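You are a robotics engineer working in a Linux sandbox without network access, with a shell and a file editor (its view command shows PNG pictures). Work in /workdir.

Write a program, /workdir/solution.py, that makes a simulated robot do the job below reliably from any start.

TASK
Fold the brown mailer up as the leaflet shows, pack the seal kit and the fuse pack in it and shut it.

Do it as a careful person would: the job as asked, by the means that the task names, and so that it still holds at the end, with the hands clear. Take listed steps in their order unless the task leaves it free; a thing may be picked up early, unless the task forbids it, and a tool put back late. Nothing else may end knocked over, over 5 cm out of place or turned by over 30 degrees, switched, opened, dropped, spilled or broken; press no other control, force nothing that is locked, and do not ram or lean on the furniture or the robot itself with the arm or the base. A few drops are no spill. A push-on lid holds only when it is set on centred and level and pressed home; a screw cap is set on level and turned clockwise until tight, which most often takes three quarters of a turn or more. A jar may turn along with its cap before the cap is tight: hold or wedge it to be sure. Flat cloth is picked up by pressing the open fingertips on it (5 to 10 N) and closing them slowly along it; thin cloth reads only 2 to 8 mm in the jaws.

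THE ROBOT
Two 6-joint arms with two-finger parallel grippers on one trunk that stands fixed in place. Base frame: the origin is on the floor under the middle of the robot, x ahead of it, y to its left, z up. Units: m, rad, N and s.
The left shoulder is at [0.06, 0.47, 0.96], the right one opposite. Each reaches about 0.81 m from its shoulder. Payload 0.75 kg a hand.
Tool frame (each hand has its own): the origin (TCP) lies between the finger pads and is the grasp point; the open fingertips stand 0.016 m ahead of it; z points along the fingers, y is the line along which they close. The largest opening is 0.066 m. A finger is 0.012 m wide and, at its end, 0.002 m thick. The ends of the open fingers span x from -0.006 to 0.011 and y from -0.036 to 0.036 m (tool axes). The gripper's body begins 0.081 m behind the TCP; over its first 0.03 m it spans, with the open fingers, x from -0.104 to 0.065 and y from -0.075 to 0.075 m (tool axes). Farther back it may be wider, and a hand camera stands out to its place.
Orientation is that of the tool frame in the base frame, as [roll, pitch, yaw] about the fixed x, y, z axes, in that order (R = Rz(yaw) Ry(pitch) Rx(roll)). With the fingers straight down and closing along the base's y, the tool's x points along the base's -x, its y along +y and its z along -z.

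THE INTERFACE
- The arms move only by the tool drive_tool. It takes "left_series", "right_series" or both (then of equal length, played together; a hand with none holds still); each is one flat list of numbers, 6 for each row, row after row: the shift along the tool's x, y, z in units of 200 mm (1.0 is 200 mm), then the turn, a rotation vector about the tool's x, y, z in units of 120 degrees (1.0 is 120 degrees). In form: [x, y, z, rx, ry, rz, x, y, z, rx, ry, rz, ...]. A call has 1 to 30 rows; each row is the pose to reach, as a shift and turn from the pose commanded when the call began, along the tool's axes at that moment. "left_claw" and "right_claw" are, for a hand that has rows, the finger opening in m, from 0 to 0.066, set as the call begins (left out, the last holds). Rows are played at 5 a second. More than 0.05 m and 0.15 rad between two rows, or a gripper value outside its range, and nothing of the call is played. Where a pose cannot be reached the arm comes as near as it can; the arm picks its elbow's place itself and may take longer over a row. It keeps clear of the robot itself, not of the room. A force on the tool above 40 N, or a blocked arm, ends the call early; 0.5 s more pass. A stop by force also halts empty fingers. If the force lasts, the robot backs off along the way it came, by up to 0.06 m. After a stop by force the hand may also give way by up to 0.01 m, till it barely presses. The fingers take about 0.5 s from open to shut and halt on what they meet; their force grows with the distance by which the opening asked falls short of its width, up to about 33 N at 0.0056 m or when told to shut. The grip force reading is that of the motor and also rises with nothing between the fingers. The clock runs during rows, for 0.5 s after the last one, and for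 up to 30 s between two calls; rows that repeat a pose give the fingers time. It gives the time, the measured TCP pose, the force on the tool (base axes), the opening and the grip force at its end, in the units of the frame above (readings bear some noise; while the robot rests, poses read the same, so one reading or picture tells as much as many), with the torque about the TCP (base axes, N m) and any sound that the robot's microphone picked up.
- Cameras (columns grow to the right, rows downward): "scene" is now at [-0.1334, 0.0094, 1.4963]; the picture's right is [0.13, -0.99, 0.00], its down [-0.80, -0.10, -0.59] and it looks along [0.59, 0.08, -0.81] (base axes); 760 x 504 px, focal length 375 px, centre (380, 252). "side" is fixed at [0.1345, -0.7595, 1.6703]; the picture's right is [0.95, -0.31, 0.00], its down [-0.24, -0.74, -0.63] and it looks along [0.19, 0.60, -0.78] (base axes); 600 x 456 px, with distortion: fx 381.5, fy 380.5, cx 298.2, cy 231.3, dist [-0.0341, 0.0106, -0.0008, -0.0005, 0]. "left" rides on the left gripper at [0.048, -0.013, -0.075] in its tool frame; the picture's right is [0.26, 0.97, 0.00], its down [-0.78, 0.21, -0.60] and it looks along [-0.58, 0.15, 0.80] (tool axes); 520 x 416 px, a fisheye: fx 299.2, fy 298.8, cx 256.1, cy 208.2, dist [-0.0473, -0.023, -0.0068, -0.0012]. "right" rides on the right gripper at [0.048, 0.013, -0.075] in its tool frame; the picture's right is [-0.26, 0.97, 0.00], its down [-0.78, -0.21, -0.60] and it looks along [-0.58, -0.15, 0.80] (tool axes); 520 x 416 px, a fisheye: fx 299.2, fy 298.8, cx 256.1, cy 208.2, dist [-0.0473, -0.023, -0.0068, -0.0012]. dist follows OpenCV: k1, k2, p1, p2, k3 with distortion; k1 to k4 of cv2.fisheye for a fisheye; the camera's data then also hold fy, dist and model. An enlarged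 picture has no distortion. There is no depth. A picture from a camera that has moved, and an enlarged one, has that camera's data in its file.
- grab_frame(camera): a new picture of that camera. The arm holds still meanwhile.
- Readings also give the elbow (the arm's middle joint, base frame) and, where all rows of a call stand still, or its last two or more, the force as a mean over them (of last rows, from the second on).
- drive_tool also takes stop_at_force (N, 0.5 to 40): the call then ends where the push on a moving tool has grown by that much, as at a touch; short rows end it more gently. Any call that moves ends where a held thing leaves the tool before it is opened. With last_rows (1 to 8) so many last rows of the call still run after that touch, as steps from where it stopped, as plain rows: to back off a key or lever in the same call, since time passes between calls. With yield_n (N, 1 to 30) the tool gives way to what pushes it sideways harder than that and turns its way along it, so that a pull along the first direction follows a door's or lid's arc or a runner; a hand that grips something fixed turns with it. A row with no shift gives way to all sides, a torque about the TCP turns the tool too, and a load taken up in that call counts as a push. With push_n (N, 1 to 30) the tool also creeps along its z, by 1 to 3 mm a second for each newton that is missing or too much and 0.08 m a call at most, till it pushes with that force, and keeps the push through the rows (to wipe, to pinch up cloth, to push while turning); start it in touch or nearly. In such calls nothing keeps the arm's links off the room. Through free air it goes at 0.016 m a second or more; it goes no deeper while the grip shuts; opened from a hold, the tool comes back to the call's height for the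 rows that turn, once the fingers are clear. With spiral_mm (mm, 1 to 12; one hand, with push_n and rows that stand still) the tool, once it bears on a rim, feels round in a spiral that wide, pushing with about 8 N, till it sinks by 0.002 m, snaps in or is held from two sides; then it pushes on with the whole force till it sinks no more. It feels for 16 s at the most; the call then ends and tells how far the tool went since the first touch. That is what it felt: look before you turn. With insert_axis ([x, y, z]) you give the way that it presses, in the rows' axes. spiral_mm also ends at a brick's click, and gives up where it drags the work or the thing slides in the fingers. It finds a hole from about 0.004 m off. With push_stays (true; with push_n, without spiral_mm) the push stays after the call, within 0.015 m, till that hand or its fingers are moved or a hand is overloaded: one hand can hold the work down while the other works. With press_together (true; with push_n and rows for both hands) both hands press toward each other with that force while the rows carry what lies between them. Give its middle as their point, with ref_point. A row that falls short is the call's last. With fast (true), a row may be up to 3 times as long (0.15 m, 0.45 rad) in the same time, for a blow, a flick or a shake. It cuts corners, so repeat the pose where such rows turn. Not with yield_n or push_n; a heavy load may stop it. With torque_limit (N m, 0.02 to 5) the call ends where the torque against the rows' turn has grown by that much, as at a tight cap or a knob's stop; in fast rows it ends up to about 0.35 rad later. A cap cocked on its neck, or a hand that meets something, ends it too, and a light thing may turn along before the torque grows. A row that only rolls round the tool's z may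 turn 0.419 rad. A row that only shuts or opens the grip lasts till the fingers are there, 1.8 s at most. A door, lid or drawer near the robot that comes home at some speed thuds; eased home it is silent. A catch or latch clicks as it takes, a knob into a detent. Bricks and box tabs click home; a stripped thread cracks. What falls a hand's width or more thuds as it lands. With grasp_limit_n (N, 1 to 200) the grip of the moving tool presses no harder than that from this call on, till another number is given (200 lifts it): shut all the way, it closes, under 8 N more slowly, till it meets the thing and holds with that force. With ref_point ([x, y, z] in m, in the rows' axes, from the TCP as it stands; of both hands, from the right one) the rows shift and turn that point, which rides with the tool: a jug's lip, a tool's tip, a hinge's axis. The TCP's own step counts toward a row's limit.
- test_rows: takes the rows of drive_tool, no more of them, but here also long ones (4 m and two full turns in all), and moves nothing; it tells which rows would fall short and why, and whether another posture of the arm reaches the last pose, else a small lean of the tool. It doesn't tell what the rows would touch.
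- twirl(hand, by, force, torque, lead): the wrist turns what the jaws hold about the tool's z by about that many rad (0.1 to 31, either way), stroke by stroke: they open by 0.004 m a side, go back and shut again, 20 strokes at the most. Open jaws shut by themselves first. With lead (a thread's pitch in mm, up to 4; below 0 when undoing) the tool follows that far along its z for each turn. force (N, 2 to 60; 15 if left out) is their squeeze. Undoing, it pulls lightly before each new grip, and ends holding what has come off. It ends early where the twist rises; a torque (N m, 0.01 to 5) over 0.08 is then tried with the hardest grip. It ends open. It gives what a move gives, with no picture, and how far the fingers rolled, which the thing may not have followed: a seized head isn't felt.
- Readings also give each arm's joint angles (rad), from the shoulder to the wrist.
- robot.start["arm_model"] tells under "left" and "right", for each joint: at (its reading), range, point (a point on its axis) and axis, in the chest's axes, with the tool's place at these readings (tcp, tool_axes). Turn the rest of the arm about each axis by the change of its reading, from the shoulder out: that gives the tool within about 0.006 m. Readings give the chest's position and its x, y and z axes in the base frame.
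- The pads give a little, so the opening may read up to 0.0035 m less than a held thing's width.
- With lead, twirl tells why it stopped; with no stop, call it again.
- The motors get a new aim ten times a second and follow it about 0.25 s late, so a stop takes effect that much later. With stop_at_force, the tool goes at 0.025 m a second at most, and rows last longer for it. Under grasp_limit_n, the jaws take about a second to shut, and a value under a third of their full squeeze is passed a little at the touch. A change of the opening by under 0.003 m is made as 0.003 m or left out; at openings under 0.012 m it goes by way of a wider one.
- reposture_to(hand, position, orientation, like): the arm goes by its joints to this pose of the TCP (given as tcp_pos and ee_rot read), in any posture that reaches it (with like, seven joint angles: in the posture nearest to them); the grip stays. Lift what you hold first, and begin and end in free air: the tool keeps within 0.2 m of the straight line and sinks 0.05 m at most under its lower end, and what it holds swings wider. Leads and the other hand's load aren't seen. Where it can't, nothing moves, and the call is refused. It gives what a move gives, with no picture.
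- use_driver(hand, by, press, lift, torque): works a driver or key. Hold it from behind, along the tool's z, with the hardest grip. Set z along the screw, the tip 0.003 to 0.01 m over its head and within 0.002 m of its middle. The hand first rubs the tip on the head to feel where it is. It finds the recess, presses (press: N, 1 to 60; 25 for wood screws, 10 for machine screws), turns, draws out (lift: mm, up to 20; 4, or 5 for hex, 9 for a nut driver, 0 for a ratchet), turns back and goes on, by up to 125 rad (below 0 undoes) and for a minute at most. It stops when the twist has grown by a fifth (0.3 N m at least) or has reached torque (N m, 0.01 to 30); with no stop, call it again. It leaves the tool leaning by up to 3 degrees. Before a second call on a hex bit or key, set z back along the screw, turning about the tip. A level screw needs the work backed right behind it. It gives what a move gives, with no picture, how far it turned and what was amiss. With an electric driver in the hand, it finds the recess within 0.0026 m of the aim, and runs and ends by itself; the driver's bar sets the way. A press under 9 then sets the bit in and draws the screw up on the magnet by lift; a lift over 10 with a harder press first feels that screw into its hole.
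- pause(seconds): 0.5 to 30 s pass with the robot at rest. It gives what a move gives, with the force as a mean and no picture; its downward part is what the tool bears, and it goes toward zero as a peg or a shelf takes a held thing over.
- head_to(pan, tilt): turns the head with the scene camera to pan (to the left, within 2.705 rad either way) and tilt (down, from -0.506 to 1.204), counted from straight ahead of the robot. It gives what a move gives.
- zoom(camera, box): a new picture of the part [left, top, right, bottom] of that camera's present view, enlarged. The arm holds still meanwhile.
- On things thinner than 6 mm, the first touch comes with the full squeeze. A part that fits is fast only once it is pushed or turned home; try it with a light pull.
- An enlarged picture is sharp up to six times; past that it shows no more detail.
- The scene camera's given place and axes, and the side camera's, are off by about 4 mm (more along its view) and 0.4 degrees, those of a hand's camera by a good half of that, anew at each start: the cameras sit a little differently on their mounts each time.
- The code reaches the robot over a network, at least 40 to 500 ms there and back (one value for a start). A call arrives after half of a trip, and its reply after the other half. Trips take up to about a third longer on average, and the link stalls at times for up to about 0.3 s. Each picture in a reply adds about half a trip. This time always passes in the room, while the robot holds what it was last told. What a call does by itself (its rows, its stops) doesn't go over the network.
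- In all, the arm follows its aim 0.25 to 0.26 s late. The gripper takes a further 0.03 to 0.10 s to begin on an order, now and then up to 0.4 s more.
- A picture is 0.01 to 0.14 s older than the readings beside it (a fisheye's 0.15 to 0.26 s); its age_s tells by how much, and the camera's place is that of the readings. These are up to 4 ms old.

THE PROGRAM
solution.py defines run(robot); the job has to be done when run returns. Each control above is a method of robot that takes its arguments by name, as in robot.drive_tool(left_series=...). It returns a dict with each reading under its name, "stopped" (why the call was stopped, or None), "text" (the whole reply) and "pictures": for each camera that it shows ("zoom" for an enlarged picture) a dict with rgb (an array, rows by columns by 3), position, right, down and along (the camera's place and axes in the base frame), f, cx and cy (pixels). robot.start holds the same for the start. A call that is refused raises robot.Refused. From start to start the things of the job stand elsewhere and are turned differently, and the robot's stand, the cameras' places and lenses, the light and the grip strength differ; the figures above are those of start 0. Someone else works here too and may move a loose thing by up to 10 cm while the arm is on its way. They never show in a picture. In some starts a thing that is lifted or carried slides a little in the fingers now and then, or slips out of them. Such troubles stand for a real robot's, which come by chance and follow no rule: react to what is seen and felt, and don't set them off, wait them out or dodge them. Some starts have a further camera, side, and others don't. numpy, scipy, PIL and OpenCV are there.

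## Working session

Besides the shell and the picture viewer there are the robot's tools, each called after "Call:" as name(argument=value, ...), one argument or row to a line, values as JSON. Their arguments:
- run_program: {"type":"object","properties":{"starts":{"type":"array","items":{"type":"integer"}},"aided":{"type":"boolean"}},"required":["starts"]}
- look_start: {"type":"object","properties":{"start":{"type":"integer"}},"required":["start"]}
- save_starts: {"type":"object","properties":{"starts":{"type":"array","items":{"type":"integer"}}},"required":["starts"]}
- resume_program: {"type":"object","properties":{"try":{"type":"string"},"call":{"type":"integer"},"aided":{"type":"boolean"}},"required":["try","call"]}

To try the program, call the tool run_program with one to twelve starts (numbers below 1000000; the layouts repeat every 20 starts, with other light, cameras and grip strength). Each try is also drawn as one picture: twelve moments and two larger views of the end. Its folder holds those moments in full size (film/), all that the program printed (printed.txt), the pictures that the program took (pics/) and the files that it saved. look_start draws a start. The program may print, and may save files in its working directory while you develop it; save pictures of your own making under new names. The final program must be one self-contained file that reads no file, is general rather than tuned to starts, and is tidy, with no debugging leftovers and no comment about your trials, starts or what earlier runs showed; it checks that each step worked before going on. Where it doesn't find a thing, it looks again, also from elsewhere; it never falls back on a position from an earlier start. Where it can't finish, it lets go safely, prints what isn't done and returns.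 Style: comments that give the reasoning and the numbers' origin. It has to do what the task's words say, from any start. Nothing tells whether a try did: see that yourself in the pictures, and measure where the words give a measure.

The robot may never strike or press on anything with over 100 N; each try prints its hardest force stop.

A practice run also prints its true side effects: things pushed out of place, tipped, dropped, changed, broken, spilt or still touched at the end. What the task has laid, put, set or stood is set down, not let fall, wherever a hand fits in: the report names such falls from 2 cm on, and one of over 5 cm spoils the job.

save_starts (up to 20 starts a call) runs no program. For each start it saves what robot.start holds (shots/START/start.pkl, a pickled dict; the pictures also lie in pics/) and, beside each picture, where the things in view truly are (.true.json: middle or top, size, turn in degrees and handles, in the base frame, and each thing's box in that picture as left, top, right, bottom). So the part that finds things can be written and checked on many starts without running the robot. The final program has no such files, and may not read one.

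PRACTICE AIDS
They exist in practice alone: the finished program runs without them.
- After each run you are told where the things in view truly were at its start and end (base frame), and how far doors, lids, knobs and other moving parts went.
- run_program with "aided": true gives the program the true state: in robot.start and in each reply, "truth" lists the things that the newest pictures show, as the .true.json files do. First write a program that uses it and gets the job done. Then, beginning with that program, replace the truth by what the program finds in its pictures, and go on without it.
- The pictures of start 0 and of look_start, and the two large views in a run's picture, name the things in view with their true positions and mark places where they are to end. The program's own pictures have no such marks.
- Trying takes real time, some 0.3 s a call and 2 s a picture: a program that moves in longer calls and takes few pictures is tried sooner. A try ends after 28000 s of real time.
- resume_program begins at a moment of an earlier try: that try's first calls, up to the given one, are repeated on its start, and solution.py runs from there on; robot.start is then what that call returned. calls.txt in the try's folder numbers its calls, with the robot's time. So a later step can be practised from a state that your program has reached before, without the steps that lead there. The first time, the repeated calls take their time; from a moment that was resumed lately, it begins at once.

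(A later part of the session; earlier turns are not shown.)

```bash
cd /workdir && cat src/f_job.py
```

```text
# ---------------------------------------------------------------------------------------------
# The job
# ---------------------------------------------------------------------------------------------
# Hand poses are written for the left hand in the mailer's frame and mirrored for the right.
# In DOWN the jaws close along v and the gripper's bulky side faces the lid. That side faces the
# robot in TURNED, outward in ACROSS and inward in ALONG.
TURNED, ACROSS, ALONG, ASKEW = (rot(Z, angle) @ DOWN for angle in (180, 90, -90, -150))
WAY = {'back': 1, 'front': -1}
FACING = {'back': TURNED, 'front': DOWN}
WALLS = [{'back': (0, 100), 'lid': (-50, 20)}, {'front': (0, 100)}]
HOLD = 17
LEVEL = {'seal kit': THICK, 'fuse pack': THICK + CARTONS['seal kit'][2]}
TRIES = 4
# The blank is longer than the room between the leaflet and the place where both arms reach all
# round it, so its back wall is raised at a nearer place first.
FIRST_PLACE = {'x': 298.0, 'y': 0.0, 'yaw': 0.0}
WORK_PLACE = {'x': 410.0, 'y': 0.0, 'yaw': 0.0}
# Where a hand has room to turn, and where it is out of the picture.
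BESIDE, AWAY = np.array([380, 320, TABLE + 165]), np.array([330, 520, TABLE + 220])


def outward(angle, A):
    """The attitude A with the hand's body leaning out to its own side."""
    return rot(X, -angle) @ A


def nearward(angle, A):
    """The attitude A with the hand's body leaning toward the robot."""
    return rot(Y, -angle) @ A


def ears(hand):
    return ['%s %s ear' % (hand, wall) for wall in WAY]


def mirrored(hand, p, A):
    mirror = np.diag([1, SIDE[hand], 1])
    return mirror @ p, mirror @ A @ mirror


def bearing(hand, p):
    return np.degrees(np.arctan2(*(p - shoulder(hand))[1::-1]))


def beside(hand, waypoint):
    """The pose beside the mailer with the wrist about as at a waypoint."""
    p = BESIDE * [1, SIDE[hand], 1]
    return p, rot(Z, bearing(hand, p) - bearing(hand, waypoint[0])) @ waypoint[1]


def within_reach(hand, p, R):
    """R, leant toward the shoulder as far as is needed to reach p with the elbow well bent."""
    across = unit(np.cross(p - shoulder(hand), Z))
    for lean in range(0, 60, 2):
        leant = rot(across, lean) @ R
        if np.linalg.norm(p - HAND * leant[:, 2] - shoulder(hand)) < 575:
            break
    return leant


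def on_lid(lean, along, v, inward=0):
    """A point that rides with the lid, which leans so far from upright toward shut."""
    return nearward(lean, np.array([-inward, v, along])) + [WALL + 1, 0, HEIGHT + THICK / 2]


class Job:
    def __init__(self, robot):
        self.robot = robot
        self.arms = Arms(robot)
        self.sight = Sight(robot, self.arms)
        self.state = {}
        self.locked = []

    def achieve(self, is_done, do, *what):
        """Look, and do a step till it is seen to be done. Tells whether it was."""
        pans = [0.0, 0.25, -0.25]
        for tries_left in range(TRIES, -1, -1):
            try:
                self.stand_back()
                self.sight.face(pans[0])
                if is_done(*what):
                    return True
                if tries_left:
                    do(*what)
            except (Failed, self.robot.Refused) as trouble:
                print('Trouble:', trouble)
                if isinstance(trouble, Unseen):
                    pans.append(pans.pop(0))
                self.let_go()
        return False

    def let_go(self):
        """Take off all force and draw the hands out, the one that holds the mailer down last."""
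        for arm in sorted(self.arms.arm.values(), key=lambda arm: arm.force[2] <= -HOLD):
            hand = arm.hand
            for move in (lambda: self.go(hand, arm.pose()),
                         lambda: arm.width < 0.8 or self.arms.grip([hand], min(arm.width + 22, OPEN)),
                         lambda: self.go(hand, *self.withdraw(hand, back=50), speed=60),
                         lambda: self.go(hand, *self.withdraw(hand, up=max(0, BESIDE[2] - 40 - arm.pose()[0][2]))),
                         lambda: self.leave([hand])):
                with suppress(Failed, self.robot.Refused):
                    move()

    def look(self, *loose):
        self.state = self.sight.mailer(self.state, loose)

    def look_at_box(self, *loose):
        self.look(*([] if self.locked else WALLS), *loose)

    def expect(self, hand, folds):
        self.state.update({hand + ' ' + name: angle for name, angle in folds.items()})

    def is_at(self, place, slack=1):
        return all(abs(self.state[key] - place[key]) < slack * most for key, most in zip(POSE, (15, 15, 5)))

    # ----- Getting about

    def at(self, hand, point, A, shift=0, force=(0, 0, 0), state=None):
        """A waypoint; the middle between the fingertips is shifted from the point along the jaws."""
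        state, mirror = state or self.state, np.diag([1, SIDE[hand], 1])
        F = rot(Z, state['yaw']) @ mirror
        return F @ (point + A[:, 1] * shift) + [state['x'], state['y'], TABLE], F @ A @ mirror, F @ force

    def tip(self, hand, shift=0):
        """Where the point of such a waypoint has got to."""
        p, R = self.arms[hand].pose()
        p = p - R[:, 1] * shift * SIDE[hand] - [self.state['x'], self.state['y'], TABLE]
        return p @ rot(Z, self.state['yaw']) * [1, SIDE[hand], 1]

    def go(self, hand, *path, claw=None, **options):
        """Move one hand. If the other one holds the mailer down, it braces against the push."""
        paths, holder = {hand: path}, self.arms[OTHER[hand]]
        if holder.force[2] <= -HOLD:
            paths[holder.hand] = [(*holder.aim(), (*way, 0 * Z)[2] * [-0.7, -0.7, 0] - HOLD * Z) for way in path]
        self.arms.move(paths, claws=None if claw is None else {hand: claw}, **options)

    def both(self, path, hands=SIDE, claw=None, **options):
        """Move the hands together; path gives a hand's waypoints."""
        self.arms.move({hand: path(hand) for hand in hands}, claws=None if claw is None else dict.fromkeys(hands, claw), **options)

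    def enter(self, path, hands=SIDE, claw=OPEN):
        self.both(lambda hand: [beside(hand, path(hand)[0]), *path(hand)], hands, claw, swing=[0, 1], speed=200)

    def withdraw(self, hand, back=0, up=0):
        """Waypoints that draw back along the fingers, then go up."""
        p, R = self.arms[hand].aim()
        p = p - back * R[:, 2]
        return [(p + min(up, 3) * Z, R), (p + up * Z, R)]

    def leave(self, hands=SIDE, back=0, up=0):
        def path(hand):
            out = self.withdraw(hand, back, up)
            return [*out, beside(hand, out[-1])]

        self.both(path, hands, swing=[2], speed=200)

    def stand_back(self, hands=SIDE):
        self.both(lambda hand: [mirrored(hand, AWAY, DOWN)], hands, swing=[0], speed=280)
        if not self.arms.commands_known:
            for hand in SIDE:
                self.arms.reposture(hand, *mirrored(hand, AWAY, DOWN))
            self.arms.commands_known = True

    def pinch(self, hands, what):
        self.arms.grip(hands, 0)
        if not all(0.8 < self.arms[hand].width < 8 for hand in hands):
            raise Failed('the jaws missed the ' + what)

    def hold_down(self, hand, u, v, A):
        """Press the floor on the table with the shut fingertips."""
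        p, R, _ = self.at(hand, (u, v, THICK + 2), A)
        R = within_reach(hand, p, R)
        self.enter(lambda _: [(p + 90 * Z, R), (p + 6 * Z, R)], [hand], 0)
        self.go(hand, (p + Z, R), (p, R, -HOLD * Z), speed=12)

    # ----- Getting ready

    def is_calibrated(self):
        return bool(self.state)

    def calibrate(self):
        """Show each hand's camera the flat blank, with the wrist in all the ways the job needs."""
        tour = (((290, 90, 100), DOWN), ((380, 150, 90), ALONG), ((470, 110, 110), ASKEW),
                ((470, 200, 100), outward(40, rot(Z, -120) @ DOWN)), ((320, 190, 80), outward(48, rot(Z, 20) @ DOWN)),
                ((340, 170, 150), nearward(50, outward(95, ACROSS))), ((380, 30, 140), outward(50, ACROSS)))
        view, pose = self.sight.blank()
        sightings, aside = [Sighting(view)], np.clip(on_table(85 * X, pose)[1] / 2, -60, 60)
        for hand in SIDE:
            for point, A in tour:
                p, R = mirrored(hand, point, A)
                p = p + [0, aside, TABLE]
                self.go(hand, (p, within_reach(hand, p, R)), swing=[0], claw=OPEN, speed=220)
                sightings.append(self.sight.from_hand(hand))
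            self.stand_back([hand])
        if abs(self.sight.blank()[1] - pose).max() > 1:
            raise Failed('the blank was moved')
        pose, errors = adjust(sightings, pose)
        self.sight.twist = errors[None][0]
        for hand in SIDE:
            self.arms[hand].offset, self.arms[hand].shift = errors[hand][1:]
        self.state = dict(zip(FIRST_PLACE, pose), **dict.fromkeys(list(PANELS)[1:], 0.0))

    def holds(self, hand, name):
        return abs(self.arms[hand].width + 1 - CARTONS[name][1]) < 5

    def confirm(self, name, pose):
        now = self.sight.carton(name, pose)
        if now is None or np.hypot(*(now - pose)[:2]) > 15 or abs(sin(now[2] - pose[2])) > 0.2:
            raise Failed('the %s has been moved' % name)

    def carry(self, name, pose, target, level=0):
        """Take a carton across its width and set it down at (x, y, yaw), on a level above the table."""
        hand = 'left' if pose[1] > 0 else 'right'
        p, q = on_table(8 * Z, pose), on_table((8 + level) * Z, target)
        # Of the two ways to hold it, take the one with the gripper's bulky side away from the
        # leaflet and the lid, if the wrist turns that far.
        turn = min((a for a in pose[2] % 180 + 180 * np.arange(-2, 2) if abs(a - bearing(hand, p)) < 160),
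                   key=lambda a: cos(a + 40 * SIDE[hand]))
        end = target[2] % 180 - 180 * (turn < 0)
        R = within_reach(hand, p, rot(Z, turn - end) @ within_reach(hand, q, rot(Z, end) @ DOWN))
        S = rot(Z, end - turn) @ R
        self.go(hand, (p + 150 * Z, R), (p + 100 * Z, R), swing=[0], claw=OPEN, speed=200)
        self.confirm(name, pose)
        self.go(hand, (p + 20 * Z, R), (p, R), speed=60)
        self.confirm(name, pose)
        self.arms.grip([hand], 0, limit=10)
        self.tell('gripped')
        if not self.holds(hand, name):
            raise Failed('the jaws missed the ' + name)
        high = (HEIGHT + 28 if level else 16) * Z
        try:
            self.go(hand, (p + 8 * Z, R), (p + high, R), (q + high - level * Z + bool(level) * 220 * SIDE[hand] * Y, S),
                    (q + high - level * Z, S), (q + 8 * Z, S), speed=100, laden=True)
        except Failed:
            if self.holds(hand, name):
                self.go(hand, *self.withdraw(hand, up=(p + high - self.arms[hand].aim()[0])[2]), (p + high, R), (p, R), speed=60)
            raise
        self.go(hand, (q, S, -2 * Z), speed=12)
        self.tell('set')
        self.arms.grip([hand], self.arms[hand].width + 9)
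        self.leave([hand], up=90 - level)

    def margin(self, side):
        return max(325, side * self.state['y'] + 255)

    def is_aside(self, name):
        pose = self.sight.find(name)
        side = np.sign(pose[1])
        return (side * carton_body(CARTONS[name], pose)[:, 1]).min() > self.margin(side) - 5

    def clear_away(self, name):
        pose = self.sight.find(name)
        side = np.sign(pose[1])
        self.carry(name, pose, (420, side * (self.margin(side) + 70), 90))

    def is_placed(self):
        self.state.update(zip(POSE, self.sight.blank()[1]))
        return self.is_at(FIRST_PLACE)

    def slide_blank(self):
        """Clamp the flat blank between two fingertips at the ends of its back ears, and slide it."""
        def clamp(hand, t, gap, height, squeeze=0, load=0):
            state = {key: self.state[key] + t * (FIRST_PLACE[key] - self.state[key]) for key in FIRST_PLACE}
            p, _, force = self.at(hand, (78, 150 + gap, table[hand] + height), DOWN, force=(0, -squeeze, -load), state=state)
            R = rot(Z, state['yaw'] / 2) @ mirrored(hand, p, outward(8, DOWN))[1]
            R = within_reach(hand, p - SIDE[hand] * R[:, 1] * OPEN / 2, R)
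            return p - SIDE[hand] * R[:, 1] * OPEN / 2, R, force

        table = dict.fromkeys(SIDE, 0)
        self.enter(lambda h: [clamp(h, 0, 10, 80), clamp(h, 0, 9, 6)])
        self.both(lambda h: [clamp(h, 0, 8, -1, 0, 5)], speed=12)
        table = {hand: self.tip(hand, -OPEN / 2)[2] for hand in SIDE}
        self.both(lambda h: [clamp(h, 0, 8, 0, 0, 1), clamp(h, 0, 0, 0, 3, 1), clamp(h, 0, 0, 0, 7, 1), clamp(h, 0, 0, 0, 7, 3)], speed=12)
        self.both(lambda h: [clamp(h, t, -0.5, 7, 7) for t in steps(0, 1, 0.34)], speed=44)
        self.both(lambda h: [clamp(h, 1, 0, 5, 3), clamp(h, 1, 10, 5), clamp(h, 1, 12, 50)], speed=60)
        self.leave()

    # ----- The back and front walls

    def pry(self, hand, A, finger, u, hinge, radius, angle, dwell=0):
        """Lift a flat flap by friction: push on its edge toward its crease and rise along its arc."""
        edge, shift = np.array([u, hinge + radius, 0.0]), -finger * OPEN / 2

        def to(point, inward=0, down=0):
            return self.at(hand, point, A, shift, (0, -inward, -down))

        self.enter(lambda _: [to(edge + [0, 7, 70]), to(edge + [0, 7, 5])], [hand])
        self.go(hand, to(edge + [0, 6, -1], 0, 5), speed=12)
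        edge[2] = self.tip(hand, shift)[2]
        self.tell('  z %.1f' % edge[2])
        self.go(hand, to(edge + 6 * Y, 0, 1), to(edge, 1, 1), to(edge, 4, 1), to(edge, 8, 1), to(edge, 8, 4), speed=10)
        self.tell('  met %s' % (self.tip(hand, shift) - edge).round(1))
        edge = self.tip(hand, shift)
        arc = [to(edge + radius * np.array([0, cos(a) - 1, sin(a)]), 8 * cos(a)) for a in steps(0, angle, 230 / radius)]
        self.go(hand, *[to(edge + z * Z, 8) for z in (0, 0.3, 0.6, 1, 2)], *arc[1:], speed=21, dwell=dwell)
        self.go(hand, to(edge + [0, 15, radius * sin(angle)]), speed=45)
        self.tell('pried')
        return edge[2]

    def on_ear(self, hand, wall, angle, width=THICK, push=0, out=25, state=None):
        """Jaws round an ear, one fingertip behind the card, with its wall at an angle."""
        way = WAY[wall]
        tilt = np.interp(angle, [14, 30, 105, 148, 175], [42, 30, -14, -28, -44])
        rise = np.interp(angle, [14, 50, 75, 105, 148, 175], [8, 36, 38, 36, 28, 22])
        fold = rot(Y, -way * angle)
        A = fold @ rot(Z, -way * rise) @ outward(90 - tilt, FACING[wall])
        point = fold @ [way * 45, END + out * cos(tilt), out * sin(tilt) - THICK / 2]
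        return self.at(hand, point + [way * WALL, 0, THICK / 2], A, way * width / 2, fold[:, 2] * push, state)

    def lift_wall(self, wall, hand='left'):
        way = WAY[wall]

        def ramp(u, v, w):
            return self.at(hand, (way * u, v, w), outward(48, FACING[wall]), way * 20)

        self.hold_down(OTHER[hand], 3 * way, -38, outward(10, DOWN if wall == 'back' else TURNED))
< truncated lines 317-363 >
...ack by its front wall."""
        hand, tilt = 'left' if self.state['y'] > 0 else 'right', rot(Y, self.state['front'] - 90)
        A = tilt @ nearward(5, outward(15, ALONG))

        def to(state, back=0):
            return self.at(hand, tilt @ [0, 30, 46] - WALL * X - back * A[:, 2], A, state=state)

        if not self.is_at(place, 2):
            self.enter(lambda _: [to(self.state, 60), to(self.state)], [hand], 30)
            self.pinch([hand], 'front wall')
            self.go(hand, to(place), speed=45)
            self.state.update(place)
            self.arms.grip([hand], 30)
            self.leave([hand], back=60)
            self.look_at_box()

    # ----- The side walls

    def look_at_side(self, hand):
        self.look_at_box({hand + ' outer': (0, 92), hand + ' inner': (0, 140)}, *[{ear: (-20, 130)} for ear in ears(hand)])

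    def ears_in(self, hand):
        return min(self.state[ear] for ear in ears(hand)) > 50

    def fold_ears(self, hand, last, dwell):
        """Push each ear round from outside with the shut fingertips."""
        self.enter(lambda _: [self.at(hand, (0, 200, 60), outward(54, DOWN))], [hand], 0)
        for wall, way in WAY.items():
            A = outward(54, rot(Z, 13 - 7 * way) @ DOWN)
            ear, tilt = '%s %s ear' % (hand, wall), rot(Y, way * (90 - self.state[wall]))

            def behind(angle, r=30, push=0):
                along, normal = tilt @ [-way * sin(angle), cos(angle), 0], tilt @ [-way * cos(angle), -sin(angle), 0]
                point = [way * WALL, END, 0] + tilt @ Z * 28 + r * along - np.interp(angle, [0, 90], [8, 3]) * normal
                return self.at(hand, point, rot(Z, way * np.interp(angle, [110, 160], [0, 14])) @ A, force=normal * push)

            first = min(self.state[ear], 0) - 15
            self.go(hand, self.at(hand, (0, 200, 60), A), self.at(hand, (way * 90, 170, 32), A), speed=180)
            self.go(hand, behind(first, 66), behind(first, 38),
                    *[behind(a, 30, spring(ear, max(a, 0)) / 30) for a in steps(first, last, 15)[1:]], speed=50, dwell=dwell)
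            self.tell('ear')
            self.go(hand, behind(90, 30, 0.5), behind(70, 45), behind(50, 75), self.at(hand, (0, 200, 60), A))
            self.state.update({ear: 0.6 * last, wall: 90 if self.locked else 70})
        self.leave([hand])
        self.look_at_side(hand)
        if not self.ears_in(hand):
            raise Failed('the %s ears did not stay in' % hand)

    def lift_side(self, hand):
        def to(v, z, lean):
            return self.at(hand, (0, v, z), nearward(max(0, 16 - lean / 2), outward(lean, DOWN)), -20)

        low = self.pry(hand, outward(10, DOWN), 1, 0, 164, 65, 40, dwell=5) + 6
        self.go(hand, to(245, 25, 48), to(238, low, 48), claw=40, swing=[0])
        self.go(hand, to(210, low, 48), to(195, 20, 48), speed=40)
        self.go(hand, *[to(SIDE_WALL + r * cos(a), r * sin(a), lean) for a, r, lean in
                        ((25, 88, 45), (45, 84, 34), (65, 84, 25), (82, 84, 18), (97, 84, 12))], speed=80, dwell=10)
        self.go(hand, to(125, 84, 15), to(160, 110, 25), to(200, 120, 25), to(250, 90, 25))
        self.expect(hand, {'outer': 46, 'top': 5, 'inner': 12})
        self.look_at_side(hand)
        if self.state[hand + ' outer'] < 25:
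            raise Failed('the %s side wall did not come up' % hand)

    def over_side(self, hand, v, z, lean, width, push=0, down=0):
        """Open jaws astride the side wall, the inner fingertip at (v, z)."""
        clear = np.interp(lean, [20, 60], [7, 0])  # of the lid
        return self.at(hand, (-1 - clear, v, z), outward(lean, nearward(4 + clear, DOWN)), width / 2, (0, -push, -down))

    def sweep(self, hand):
        def to(v, z, lean, *force):
            return self.over_side(hand, v, z, lean, 40, *force)

        if self.state[hand + ' top'] + self.state[hand + ' inner'] < 60:
            self.go(hand, to(205, 50, 33), claw=40)
            self.go(hand, to(150, 57, 33), to(120, 78, 33, 1), to(100, 86, 33, 1.5), speed=70)
            self.go(hand, to(80, 88, 33, 1.5), to(68, 80, 33, 1.5, 1.5), to(69, 67, 40, 1, 2.5), speed=35)
        else:
            self.go(hand, to(160, 70, 45), claw=40)
            self.go(hand, to(115, 72, 45), to(75, 76, 45, 1.5), to(69, 67, 40, 1, 1), speed=35)
        if not self.locked:
            self.go(hand, to(79, 67, 40, -0.5, 2.5), speed=35)
        self.tell('held %s' % self.tip(hand, 20).round(1))

    def square(self, hand):
        self.go(hand, *self.withdraw(hand, up=30), self.at(hand, (0, 110, 90), outward(15, ASKEW)))
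        for wall, v, lean in (('front', 80, 15), ('back', 117, 48)):
            way, ear, now = WAY[wall], self.state['%s %s ear' % (hand, wall)] * (v > END), self.state[wall]

            def to(angle, back=0, pull=0, down=0):
                tilt = rot(Y, way * (90 - angle)) @ rot(Z, way * ear)
                A = rot(Y, -way * (5 + (90 - angle) / 4)) @ tilt @ outward(lean, ALONG)
                point = [way * WALL, END, THICK / 2] + tilt @ [0, v - END, 44] - back * A[:, 2]
                return self.at(hand, point, A, force=(-way * pull, 0, -down))

            self.go(hand, to(now, 50), to(now), swing=[0], claw=30, speed=150)
            self.pinch([hand], wall + ' wall')
            self.go(hand, to(now, 0, 0, 12), to(85, 0, 1, 12), speed=25, dwell=2)
            self.tell('pulled')
            if wall == 'front':
                self.go(hand, to(88, 0, 1))
                self.arms.grip([hand], 30)
                self.go(hand, to(88, 45))

    def roll_in(self, hand):
        def to(*where):
            return self.over_side(hand, *where)

        helper = OTHER[hand]
        self.arms.grip([hand], 32)
        self.go(hand, to(86.5, 71, 66, 32, 3, 3), to(86.5, 64, 66, 32, 3, 8), speed=15)
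        self.tell('down %s' % self.tip(hand, 16).round(1))
        self.go(hand, to(86.5, 62, 66, 32, 4, 13), speed=15, dwell=30)
        self.tell('bent %s' % self.tip(hand, 16).round(1))
        self.go(hand, to(84, 64, 60, 32, 1, 3), to(72, 60, 35, 32, 0, 2), to(70, 48, 15, 32, 0, 2), speed=30)
        self.tell('over %s' % self.tip(hand, 16).round(1))
        if self.arms[helper].width > 0.8:
            self.go(helper, self.arms[helper].aim())
            self.arms.grip([helper], 30)
            self.leave([helper], back=60, up=60)
        else:
            self.go(helper, *self.withdraw(helper, up=20), *[self.at(helper, (0, v, 88), outward(14, ASKEW)) for v in (70, 160)])
            self.leave([helper])
        self.go(hand, to(69, 32, -9, 32, 0, 2), speed=30)

    def lock(self, hand):
        low = self.over_side(hand, 69, 20, -9, 32, 0, 1)
        for _ in range(TRIES):
            self.go(hand, low, speed=30)
            self.tell('low')
            self.arms.grip([hand], 0)
            self.arms.wait(3)
            self.tell('pinched')
            self.arms.grip([hand], 0, limit=5)
            p, R = self.arms[hand].pose()[0], low[1]
            self.go(hand, (p, R), (p - 2 * Z, R, -6 * Z), (p - 4 * Z, R, -12 * Z), speed=10, dwell=2)
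            self.go(hand, (p - 4 * Z, R))
            self.tell('dragged')
            self.arms.grip([hand], 32)
            if self.arms.clicks >= 2:
                break
        self.arms.grip([hand], OPEN)
        self.leave([hand], up=90)

    def is_locked(self, hand):
        if self.arms.clicks < 2:
            self.look_at_side(hand)
            return False
        self.state.update(front=90, back=90)
        self.expect(hand, {'outer': 90, 'top': 81, 'inner': 98, 'front ear': 90, 'back ear': 90})
        self.look({'lid': (-50, 20)}, {hand + ' outer': (0, 92)})
        self.arms.clicks = 0
        if self.state[hand + ' outer'] > 80:
            self.locked.append(hand)
        return hand in self.locked

    def fold_side(self, hand):
        holder = OTHER[hand]
        self.centre()
        self.hold_down(holder, -5, 35, nearward(4, outward(14, ASKEW)))
        if self.state[hand + ' outer'] < 25:
            if not self.ears_in(hand):
                self.fold_ears(hand, *((150, 20) if self.locked else (128, 5)))
            self.lift_side(hand)
        else:
            self.enter(lambda _: [self.over_side(hand, 230, 80, 33, 40)], [hand], 40)
        self.sweep(hand)
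        if not self.locked:
            self.square(holder)
        self.roll_in(hand)
        self.lock(hand)

    # ----- Packing and shutting

    def in_box(self, name):
        pose = [self.state[key] for key in POSE]
        front_wall = on_table(corners((-WALL - 3, -100, 0), (4 - WALL, 100, HEIGHT + 4)), pose)
        return self.sight.carton(name, np.add(pose, (0, 0, 90)), 30, LEVEL[name], [front_wall]) is not None

    def is_packed(self, name):
        self.look()
        return self.in_box(name)

    def pack(self, name):
        self.centre()
        middle = self.at('left', (2, 0, 0), DOWN)[0]
        self.carry(name, self.sight.find(name), (*middle[:2], self.state['yaw'] + 90), LEVEL[name])

    def on_wing(self, hand, lid, wing, slant, splay, out=0, push=0, shut=0):
        fold = nearward(lid, rot(Z, wing))
        A = fold @ outward(slant, nearward(-splay - wing / 6.5, ALONG))
        point = on_lid(lid, 83, WING) + fold @ (38 * Y) - out * A[:, 2]
        return self.at(hand, point, A, force=-push * fold[:, 0] - nearward(lid, shut * X))

    def fold_wings(self):
        lid, wing = self.state['lid'] + self.state['back'] - 90, {hand: self.state[hand + ' wing'] for hand in SIDE}
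        slant = np.interp(lid, [-10, 5], [35, 4])
        self.enter(lambda h: [self.on_wing(h, lid, wing[h], slant, min(lid + 12, 0), out) for out in (50, 0)], claw=36)
        self.both(lambda h: [self.on_wing(h, max(lid, -18), wing[h], 0.7 * slant, -6)], speed=60)
        self.pinch(SIDE, 'wing')
        fold = [(5, a, 3, 0, 0, spring('left wing', a) / 38, 0.5) for a in steps(20, 96, 20) if a > min(wing.values())]
        lower = [(a, 96, 2, 0, 0, 2.4, 1) for a in steps(15, 55, 10)] + [(54, 89, 2, -9, 0, 0, 0.5)]
        self.both(lambda h: [self.on_wing(h, *way) for way in [(-8, wing[h], 8, -4)] + fold + lower], speed=50)
        self.state.update({'lid': 52, 'left wing': 88, 'right wing': 88})
        self.tell('in')

    def leave_wing(self, hand):
        self.arms.grip([hand], 26)
        p, R, _ = self.on_wing(hand, 54, 89, 2, -9, 40)
        self.go(hand, (p, R), speed=60)
        self.go(hand, (p + [0, 110 * SIDE[hand], 10], nearward(-20, R)), speed=90)

    def tuck_in(self, hand='left'):
        holder = OTHER[hand]

        def gripping(lid, tuck, out=0, lead=0):
            A = nearward(lid + tuck + lead, rot(Z, -tuck / 15) @ outward(100, ACROSS))
            return self.at(hand, on_lid(lid, LID, 71 + out) + nearward(lid + tuck, 26 * Z), A)

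        def pushing(lid, tuck, off=0, push=0):
            point = on_lid(lid, LID, 5) + nearward(lid + tuck, (4 + off, 0, 36))
            return self.at(hand, point, nearward(36, outward(14, rot(Z, 45) @ DOWN)), force=nearward(78, -push * Z))

        def atop(lid, up=0, push=0):
            return self.at(holder, on_lid(lid, 48, 10, -4 - up), outward(32, DOWN), force=nearward(lid, -push * X))

        def on_hinge(up=0, push=0):
            return self.at(holder, (WALL + 4, -8, HEIGHT + 6 + up), outward(32, DOWN), force=-push * Z)

        def together(*stages, dwell=0):
            self.arms.move({hand: [pushing(lid - 2, tuck, 0, push) for lid, tuck, push, _ in stages],
                            holder: [atop(lid, 0, press) for lid, _, _, press in stages]}, speed=25, dwell=dwell)

        self.leave_wing(hand)
        self.go(hand, self.at(hand, (-40, 200, 130), outward(40, DOWN)), swing=[0], claw=40, speed=150)
        self.look({'lid': (47, 57), 'tuck': (-4, 4)})
        self.go(hand, gripping(53, 0, 90), gripping(53, 0), swing=[0], speed=150)
        self.pinch([hand], 'tuck flap')
        self.leave_wing(holder)
        self.go(holder, self.at(holder, (30, 160, 160), outward(35, DOWN)), on_hinge(60), on_hinge(10), swing=[0], claw=0, speed=150)
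        self.go(holder, on_hinge(0, 8), speed=15)
        self.tell('held')
        self.go(hand, *[gripping(46, a, 0, min(a / 4, 10)) for a in steps(10, 102, 18)], speed=60, dwell=25)
        self.tell('over')
        self.go(hand, gripping(44, 80), gripping(43, 58), speed=60)
        self.go(holder, on_hinge(15), atop(43, 14), atop(43), speed=50)
        self.arms.grip([hand], 20)
        self.go(hand, gripping(43, 58, 60), speed=60)
        self.tell('rest')
        self.enter(lambda _: [pushing(43, 55, 50), pushing(43, 55, 8)], [hand], 0)
        together((43, 58, 0, 1), (44, 72, 1, 1.5), (45, 86, 2, 2), (46, 100, 2.6, 2.5), (47, 112, 3, 3), (48, 125, 3.4, 3.5), dwell=10)
        self.tell('pushed')
        together((56, 124, 3, 5), (63, 120, 3, 6.5), (70, 112, 2.5, 7), (72, 106, 1, 7), dwell=3)
        self.tell('entered')
        self.go(hand, pushing(65, 85, 20), speed=40)
        self.tell('let')
        self.go(holder, atop(80, 0, 6), atop(89, 0, 8), speed=15, dwell=10)
        self.tell('down')
        self.state.update(lid=90, tuck=89)
        self.leave(up=50)

    def press_lid(self, hand='left'):
        def top(lid, up=0, push=0):
            return self.at(hand, on_lid(lid, 98, 10, -2 - up), outward(15, ACROSS), force=-push * Z)

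        self.enter(lambda _: [top(62, 35)], [hand], 0)
        self.go(hand, top(70, 3), top(80, 0, 2), top(90, 0, 3), top(90, 0, 6), speed=30, dwell=10)
        self.leave([hand], up=60)

    def is_shut(self):
        showing = self.in_box('fuse pack')
        self.look({'lid': (-45, 60 if showing else 92), 'tuck': (-5, 100)}, *[{hand + ' wing': (-10, 92 if showing else 25)} for hand in SIDE])
        return not showing and self.state['lid'] > 86 and min(self.state[name] for name in ('tuck', 'left wing', 'right wing')) > 60

    def shut(self):
        if self.state['tuck'] < 40:
            self.centre()
            self.fold_wings()
            self.tuck_in()
        elif self.state['lid'] > 65:
            self.press_lid()
        else:
            raise Failed('the tuck flap has not gone in')


def plan(job):
    return [('find the blank', job.is_calibrated, job.calibrate),
            *[('lay the %s aside' % name, job.is_aside, job.clear_away, name) for name in CARTONS],
            ('lay the blank straight', job.is_placed, job.slide_blank),
            *[('raise the %s wall' % wall, job.is_raised, job.raise_wall, wall) for wall in WAY],
            *[('fold the %s ears and side wall' % hand, job.is_locked, job.fold_side, hand) for hand in SIDE],
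            *[('pack the ' + name, job.is_packed, job.pack, name) for name in CARTONS],
            ('shut the lid', job.is_shut, job.shut)]


def run(robot):
    job = Job(robot)
    left = plan(job)
    while left and job.achieve(*left[0][1:]):
        left.pop(0)
    print('Not done: ' + '; '.join(step[0] for step in left) if left else 'The mailer is folded, packed and shut.')
```

```bash
cd /workdir && sed -n 305,375p src/f_job.py; cat src/c_mailer.py src/d_view.py
```

```text
        fold = rot(Y, -way * angle)
        A = fold @ rot(Z, -way * rise) @ outward(90 - tilt, FACING[wall])
        point = fold @ [way * 45, END + out * cos(tilt), out * sin(tilt) - THICK / 2]
        return self.at(hand, point + [way * WALL, 0, THICK / 2], A, way * width / 2, fold[:, 2] * push, state)

    def lift_wall(self, wall, hand='left'):
        way = WAY[wall]

        def ramp(u, v, w):
            return self.at(hand, (way * u, v, w), outward(48, FACING[wall]), way * 20)

        self.hold_down(OTHER[hand], 3 * way, -38, outward(10, DOWN if wall == 'back' else TURNED))
        low = self.pry(hand, outward(10, FACING[wall]), -way, way * 80, END, 55, 46) + 7
        self.go(hand, ramp(94, 175, 30), ramp(94, 160, low), claw=40, swing=[0])
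        self.go(hand, ramp(94, 140, low), ramp(98, 124, 14), self.on_ear(hand, wall, 0, 40), speed=35)
        self.go(hand, self.on_ear(hand, wall, 0, 14), claw=14)
        self.go(hand, self.on_ear(hand, wall, 0))
        self.pinch([hand], 'ear')
        self.go(hand, *[self.on_ear(hand, wall, a, push=spring(wall, a) / 32 + 4 * (way * a > 65)) for a in steps(14, 98, 12)], speed=60, dwell=10)
        self.tell('lifted')
        self.go(hand, self.on_ear(hand, wall, 84, push=1), speed=60)
        self.state.update({wall: 81, 'lid': -19})
        self.leave([OTHER[hand]], up=90)
        self.look_at_wall(wall, {wall: (70, 92), 'lid': (-50, 20)})

    def look_at_wall(self, wall, *loose):
        self.look(*loose, *[{'%s %s ear' % (hand, wall): (-30, 40)} for hand in SIDE])

    def is_raised(self, wall):
        self.look_at_wall(wall, *WALLS)
        return self.state[wall] > 68 and self.is_at(WORK_PLACE)

    def raise_wall(self, wall):
        hands = list(SIDE)
        if self.state[wall] < 30:
            self.lift_wall(wall, hands.pop(0))
        now = self.state[wall]

        def turn(*stages, speed=60):
            self.both(lambda h: [(*self.on_ear(h, wall, angle, state=WORK_PLACE)[:2], -down * Z) for angle, down in stages], speed=speed)

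        self.enter(lambda h: [self.on_ear(h, wall, now, out=out) for out in (90, 25)], hands, 50)
        self.pinch(hands, 'ear')
        self.tell('both')
        turn((84, 0))
        self.state.update(WORK_PLACE)
        self.tell('carried')
        turn((96, 1), (108, 2), (120, 3), (130, 4))
        turn((145, 7), (160, 11), speed=30)
        self.tell('pushed')
        self.arms.wait(12)
        self.tell('over')
        turn((140, 3), (126, 2), (112, 1), (98, 0), (84, 0))
        self.arms.grip(SIDE, 24)
        self.both(lambda h: [self.on_ear(h, wall, 84, out=85, state=WORK_PLACE)])
        self.leave()

    def centre(self, place=WORK_PLACE):
        """If the mailer has strayed, fetch it back by its front wall."""
        hand, tilt = 'left' if self.state['y'] > 0 else 'right', rot(Y, self.state['front'] - 90)
        A = tilt @ nearward(5, outward(15, ALONG))

        def to(state, back=0):
            return self.at(hand, tilt @ [0, 30, 46] - WALL * X - back * A[:, 2], A, state=state)

        if not self.is_at(place, 2):
            self.enter(lambda _: [to(self.state, 60), to(self.state)], [hand], 30)
            self.pinch([hand], 'front wall')
            self.go(hand, to(place), speed=45)
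            self.state.update(place)
            self.arms.grip([hand], 30)
# ---------------------------------------------------------------------------------------------
# The mailer
# ---------------------------------------------------------------------------------------------
# Its frame: u from the middle of the floor toward the lid, v to the left, w up from the table.
# The panels were measured on rectified pictures of the flat blank. Each has its parent, the way
# it points when flat, its crease's distance from the middle, and its outline, whose last side is
# the crease. A fold angle is 0 when flat and 90 in the finished box.
POSE = ('x', 'y', 'yaw')
THICK = 2.8
WALL, END, SIDE_WALL, HEIGHT, LID, WING = 59.0, 95.0, 98.2, 63.0, 114.5, 87.0
EAR_OUTLINE = [(62, 95), (62, 146), (66, 150), (104, 150), (117.5, 125), (120, 95)]
WING_OUTLINE = [(123.5, 87), (125, 96), (130, 106), (138, 115), (148, 124), (160, 133), (173, 140.5),
                (211, 140.5), (229.5, 87)]
TUCK_HALF = [(236.5, 81.5), (270.5, 81.5), (279, 80), (286, 75), (291, 68), (292.5, 59.5)]


def blank_panels():
    def band(u0, u1, v):
        return [(u0, v), (u1, v), (u1, -v), (u0, -v)]

    panels = {'floor': (None, X, 0, band(-WALL, WALL, SIDE_WALL)),
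              'front': ('floor', -X, WALL, band(-WALL, -122, END)),
              'back': ('floor', X, WALL, band(WALL, 122, END)),
              'lid': ('back', X, 122, band(122, 236.5, WING)),
              'tuck': ('lid', X, 236.5, TUCK_HALF + [(u, -v) for u, v in TUCK_HALF[::-1]])}
    for side, s in SIDE.items():
        for name, parent, outline in (
                ('front ear', 'front', [(-u, v) for u, v in EAR_OUTLINE]),
                ('back ear', 'back', EAR_OUTLINE),
                ('wing', 'lid', WING_OUTLINE),
                ('outer', 'floor', np.fliplr(band(SIDE_WALL, 161.3, 60.5))),
                ('top', side + ' outer', np.fliplr(band(161.3, 168.1, 56.5))),
                ('inner', side + ' top', [(56, 168.1), (53.5, 229), (-53.5, 229), (-56, 168.1)])):
            panels[side + ' ' + name] = (parent, s * Y, outline[0][1], np.array(outline) * [1, s])
    return {name: (parent, way, crease, np.array(outline, float))
            for name, (parent, way, crease, outline) in panels.items()}


PANELS = blank_panels()


def spring(name, angle):
    """The moment (N mm) with which a fresh crease resists; about 45 % of a fold is elastic."""
    outline = PANELS[name][3]
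    return np.linalg.norm(outline[0] - outline[-1]) * np.radians(0.45 * angle + 7)


def placements(state):
    """For each panel, the rotation and shift that take its flat (u, v, w) to the base frame."""
    placed = {'floor': (rot(Z, state['yaw']), np.array([state['x'], state['y'], TABLE]))}
    for name, (parent, way, crease, _) in PANELS.items():
        if parent:
            R, t = placed[parent]
            fold, pivot = rot((way[1], -way[0], 0), state[name]), way * crease + Z * THICK / 2
            placed[name] = R @ fold, t + R @ (pivot - fold @ pivot)
    return placed


def edge_points():
    """Points along the panels' edges. For each: its panel's number, whether it is on that panel's
    crease and, in the flat, itself, a neighbour along the edge and a neighbour outside it."""
    rows = []
    for number, (name, (parent, _, _, outline)) in enumerate(PANELS.items()):
        for i in range(len(outline)) if parent else ():
            a, b = outline[i - 1], outline[i]
            along = unit(b - a)
            out = np.array([along[1], -along[0]])
            out *= np.sign(out @ (a - outline.mean(axis=0)))
            for t in steps(0, np.linalg.norm(b - a), 4)[1:-1]:
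                p = a + t * along
                if not any(owner == name and abs(p @ way[:2] - crease) < 1 for owner, way, crease, _ in PANELS.values()):
                    rows.append((number, number if i else list(PANELS).index(parent), [(*q, THICK) for q in (p, p + along, p + out)]))
    return map(np.array, zip(*rows))


def panel_map():
    """The number of the panel at each mm of the flat blank, with the floor's middle at [300, 300]."""
    numbers = np.full((600, 600), 255, np.uint8)
    for number, (*_, outline) in enumerate(PANELS.values()):
        cv2.fillPoly(numbers, [(outline[:, ::-1] + 300).round().astype(np.int32)], number)
    return numbers


EDGE_PANEL, EDGE_PARENT, EDGES = edge_points()
ON_CREASE = EDGE_PANEL != EDGE_PARENT
RIM, PANEL_MAP = EDGES[~ON_CREASE], panel_map()


def edges_from(eye, state):
    """The edge points of the faces that are turned to an eye, and which of them it can see."""
    R, t = map(np.array, zip(*placements(state).values()))
    eyes = (eye - t)[:, None] @ R
    outside = eyes[..., 2:] < 0
    flat = EDGES - (outside[EDGE_PANEL] | outside[EDGE_PARENT]) * THICK * Z
    points = flat @ R[EDGE_PANEL].transpose(0, 2, 1) + t[EDGE_PANEL, None]
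    rays = (points[:, 0] - eye) @ R
    share = (THICK / 2 - eyes[..., 2]) / rays[..., 2]
    u, v = np.clip(eyes[..., :2] + rays[..., :2] * share[..., None] + 300.5, 0, 599).astype(int).transpose(2, 0, 1)
    covered = ((PANEL_MAP[u, v] == np.arange(len(R))[:, None]) & (share < 0.997)).any(axis=0)
    unfolded = np.array([abs(state.get(name, 0)) < 15 for name in PANELS])
    return points, ~covered & ~(ON_CREASE & unfolded[EDGE_PANEL])


def on_table(points, pose):
    """Points of a thing that lies at (x, y, yaw), in the base frame."""
    return points @ rot(Z, pose[2]).T + [pose[0], pose[1], TABLE]


# ---------------------------------------------------------------------------------------------
# Pictures
# ---------------------------------------------------------------------------------------------
def corners(low, high):
    return np.array([(x, y, z) for x in (low[0], high[0]) for y in (low[1], high[1]) for z in (low[2], high[2])], float)


def twisted(frame, twist):
    """A frame (origin, axes), shifted and turned in its own axes by six numbers."""
    return frame[0] + frame[1] @ twist[:3], frame[1] @ cv2.Rodrigues(np.radians(twist[3:]))[0]


def twist_between(first, last):
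    return np.r_[(last[0] - first[0]) @ first[1], Rotation.from_matrix(first[1].T @ last[1]).as_rotvec(degrees=True)]


def search(score, middle, reach, rounds, crowd=12):
    """The best numbers within reach of the middle, by a global search."""
    bounds = np.c_[np.subtract(middle, reach), np.add(middle, reach)]
    return differential_evolution(lambda x: -score(x), bounds, maxiter=rounds, popsize=crowd, recombination=0.9,
                                  tol=0, polish=False, seed=CHANCE, x0=middle).x


class View:
    """A picture with its camera. Behind the given convex bodies and outside, its values are NaN."""

    def __init__(self, picture, bodies=(), twist=np.zeros(6)):
        axes = np.array([picture[key] for key in ('right', 'down', 'along')]).T
        self.frame = twisted((1000 * np.array(picture['position']), Rotation.from_matrix(axes).as_matrix()), twist)
        self.focal = np.array([picture['f'], picture.get('fy', picture['f'])])
        self.centre = np.array([picture['cx'], picture['cy']]) - 0.5
        self.fisheye = picture['dist'] if picture.get('model') == 'fisheye' else None
        rgb = cv2.GaussianBlur(np.asarray(picture['rgb'], np.float32), (0, 0), 0.8)
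        for body in bodies:
            cv2.fillConvexPoly(rgb, self.hull(body), [np.nan] * 3)
        self.rgb = rgb
        red, green, blue = cv2.split(rgb)
        self.grey = (red + green + blue) / 3
        self.warmth = (red - blue) / (red + blue + 10)

    def project(self, points, frame=None):
        origin, axes = frame or self.frame
        d = (points - origin) @ axes
        if self.fisheye is None:
            return d[..., :2] / d[..., 2:] * self.focal + self.centre
        r = np.hypot(d[..., :1], d[..., 1:2]) + 1e-9
        angle = np.minimum(np.arctan2(r, d[..., 2:]), 1.25)
        return d[..., :2] / r * angle * np.polyval([*self.fisheye[::-1], 1], angle**2) * self.focal + self.centre

    def hull(self, body):
        return cv2.convexHull(self.project(body).round().astype(np.int32))

    def at_height(self, pixels, z):
        """Where the rays through pixels of a plain picture meet a level plane."""
        origin, axes = self.frame
        rays = (pixels - self.centre) / self.focal @ axes[:, :2].T + axes[:, 2]
        return origin + rays * (z - origin[2]) / rays[..., 2:]

    @staticmethod
    def sample(image, pixels):
        return cv2.remap(image, pixels.astype(np.float32), None, cv2.INTER_LINEAR, borderValue=np.nan)

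    def contrast(self, pixels):
        """How many of these pairs of pixels have the first on card and the second on the table.

        Card is warmer and brighter; where it is overexposed, it is only brighter.
        """
        warmer = self.sample(self.warmth, pixels) @ [1, -1] / 0.12
        brighter = np.log(self.sample(self.grey, pixels) + 10) @ [1, -1] / 0.25
        return np.nansum(np.clip([warmer, brighter], -1, 1)) / 2

    @cached_property
    def distances(self):
        """For eight directions, each pixel's distance from the nearest edge that runs about that way."""
        dx, dy = (np.nan_to_num(125 * cv2.Sobel(np.log(self.rgb + 20), -1, *order)) for order in ((1, 0), (0, 1)))
        strongest = np.hypot(dx, dy).argmax(axis=2)[..., None]
        dx, dy = (np.take_along_axis(d, strongest, 2)[..., 0] for d in (dx, dy))
        edges = cv2.Canny(np.int16(dx), np.int16(dy), 25, 50, L2gradient=True) > 0
        askew = [abs(np.sin(np.arctan2(-dx, dy) - k * np.pi / 8)) > 0.4 for k in range(8)]
        maps = [cv2.distanceTransform(np.uint8(wrong | ~edges), cv2.DIST_L2, 3) + 0 * self.grey for wrong in askew]
        return np.pad(maps, ((0, 0), (1, 1), (1, 1)), constant_values=np.nan)

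    def misses(self, points):
        """For edge points in sight: how far each lies from an edge in the picture, and how long it shows."""
        at, along = np.moveaxis(self.project(points[:, :2]), 1, 0)
        column, row = np.clip(at + 1.5, 0, np.subtract(self.distances.shape[:0:-1], 1)).astype(int).T
        way = np.round(np.arctan2(*(along - at).T[::-1]) * 8 / np.pi).astype(int) % 8
        distance, length = self.distances[way, row, column], np.linalg.norm(along - at, axis=1)
        # Edges that coincide in the picture share their length, or the fit would seek that out.
        first, second = cKDTree(at).query_pairs(4, output_type='ndarray').T
        overlap = 1 - np.linalg.norm(at[first] - at[second], axis=1) / 4
        crowd = length + np.bincount(np.r_[first, second], np.r_[overlap * length[second], overlap * length[first]], len(at))
        return distance[distance >= 0], (length / np.maximum(crowd, 1))[distance >= 0]

    def fit_edges(self, rim, start, spread, reaches, either=False):
        """Adjust some numbers till the rim that they give lies on the picture's edges.

        Those are bright to dark, or either way. Each round looks so many pixels to each side.
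        Gives the numbers, their covariance and which points found an edge.
        """
        x, prior = np.array(start, float), np.diag(1 / np.square(spread, dtype=float))
        for reach in reaches:
            at, along, out = np.moveaxis(rim(x), 1, 0)
            normal = unit((along - at) @ [[0, 1], [-1, 0]])
            normal *= np.sign((normal * (out - at)).sum(axis=1, keepdims=True))
            shifts = np.arange(-reach - 1, reach + 1.1, 0.25)
            profile = self.sample(self.grey, at[:, None] + normal[:, None] * shifts[:, None])
            drop = np.nan_to_num(profile[:, :-6] + profile[:, 1:-5] - profile[:, 5:-1] - profile[:, 6:]) / 2
            if either:
                drop = abs(drop) * 1.5 / (1 + (shifts[3:-3] / reach)**2)
            seen, found = drop.max(axis=1) > 10, shifts[3:-3][drop.argmax(axis=1)]
            slope = np.stack([((rim(x + 0.01 * e)[:, 0] - at) * normal).sum(axis=1) / 0.01 for e in np.eye(len(x))], 1)
            step = 0 * x
            for scale in np.geomspace(reach, max(0.7, reach / 5), 6):
                weight = seen / (1 + ((found - slope @ step) / scale)**2)**2
                information = slope.T * weight @ slope + prior
                step = np.linalg.solve(information, slope.T @ (weight * found) - prior @ (x - start))
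            x += step
        return x, np.linalg.inv(information), weight > 0.1
```

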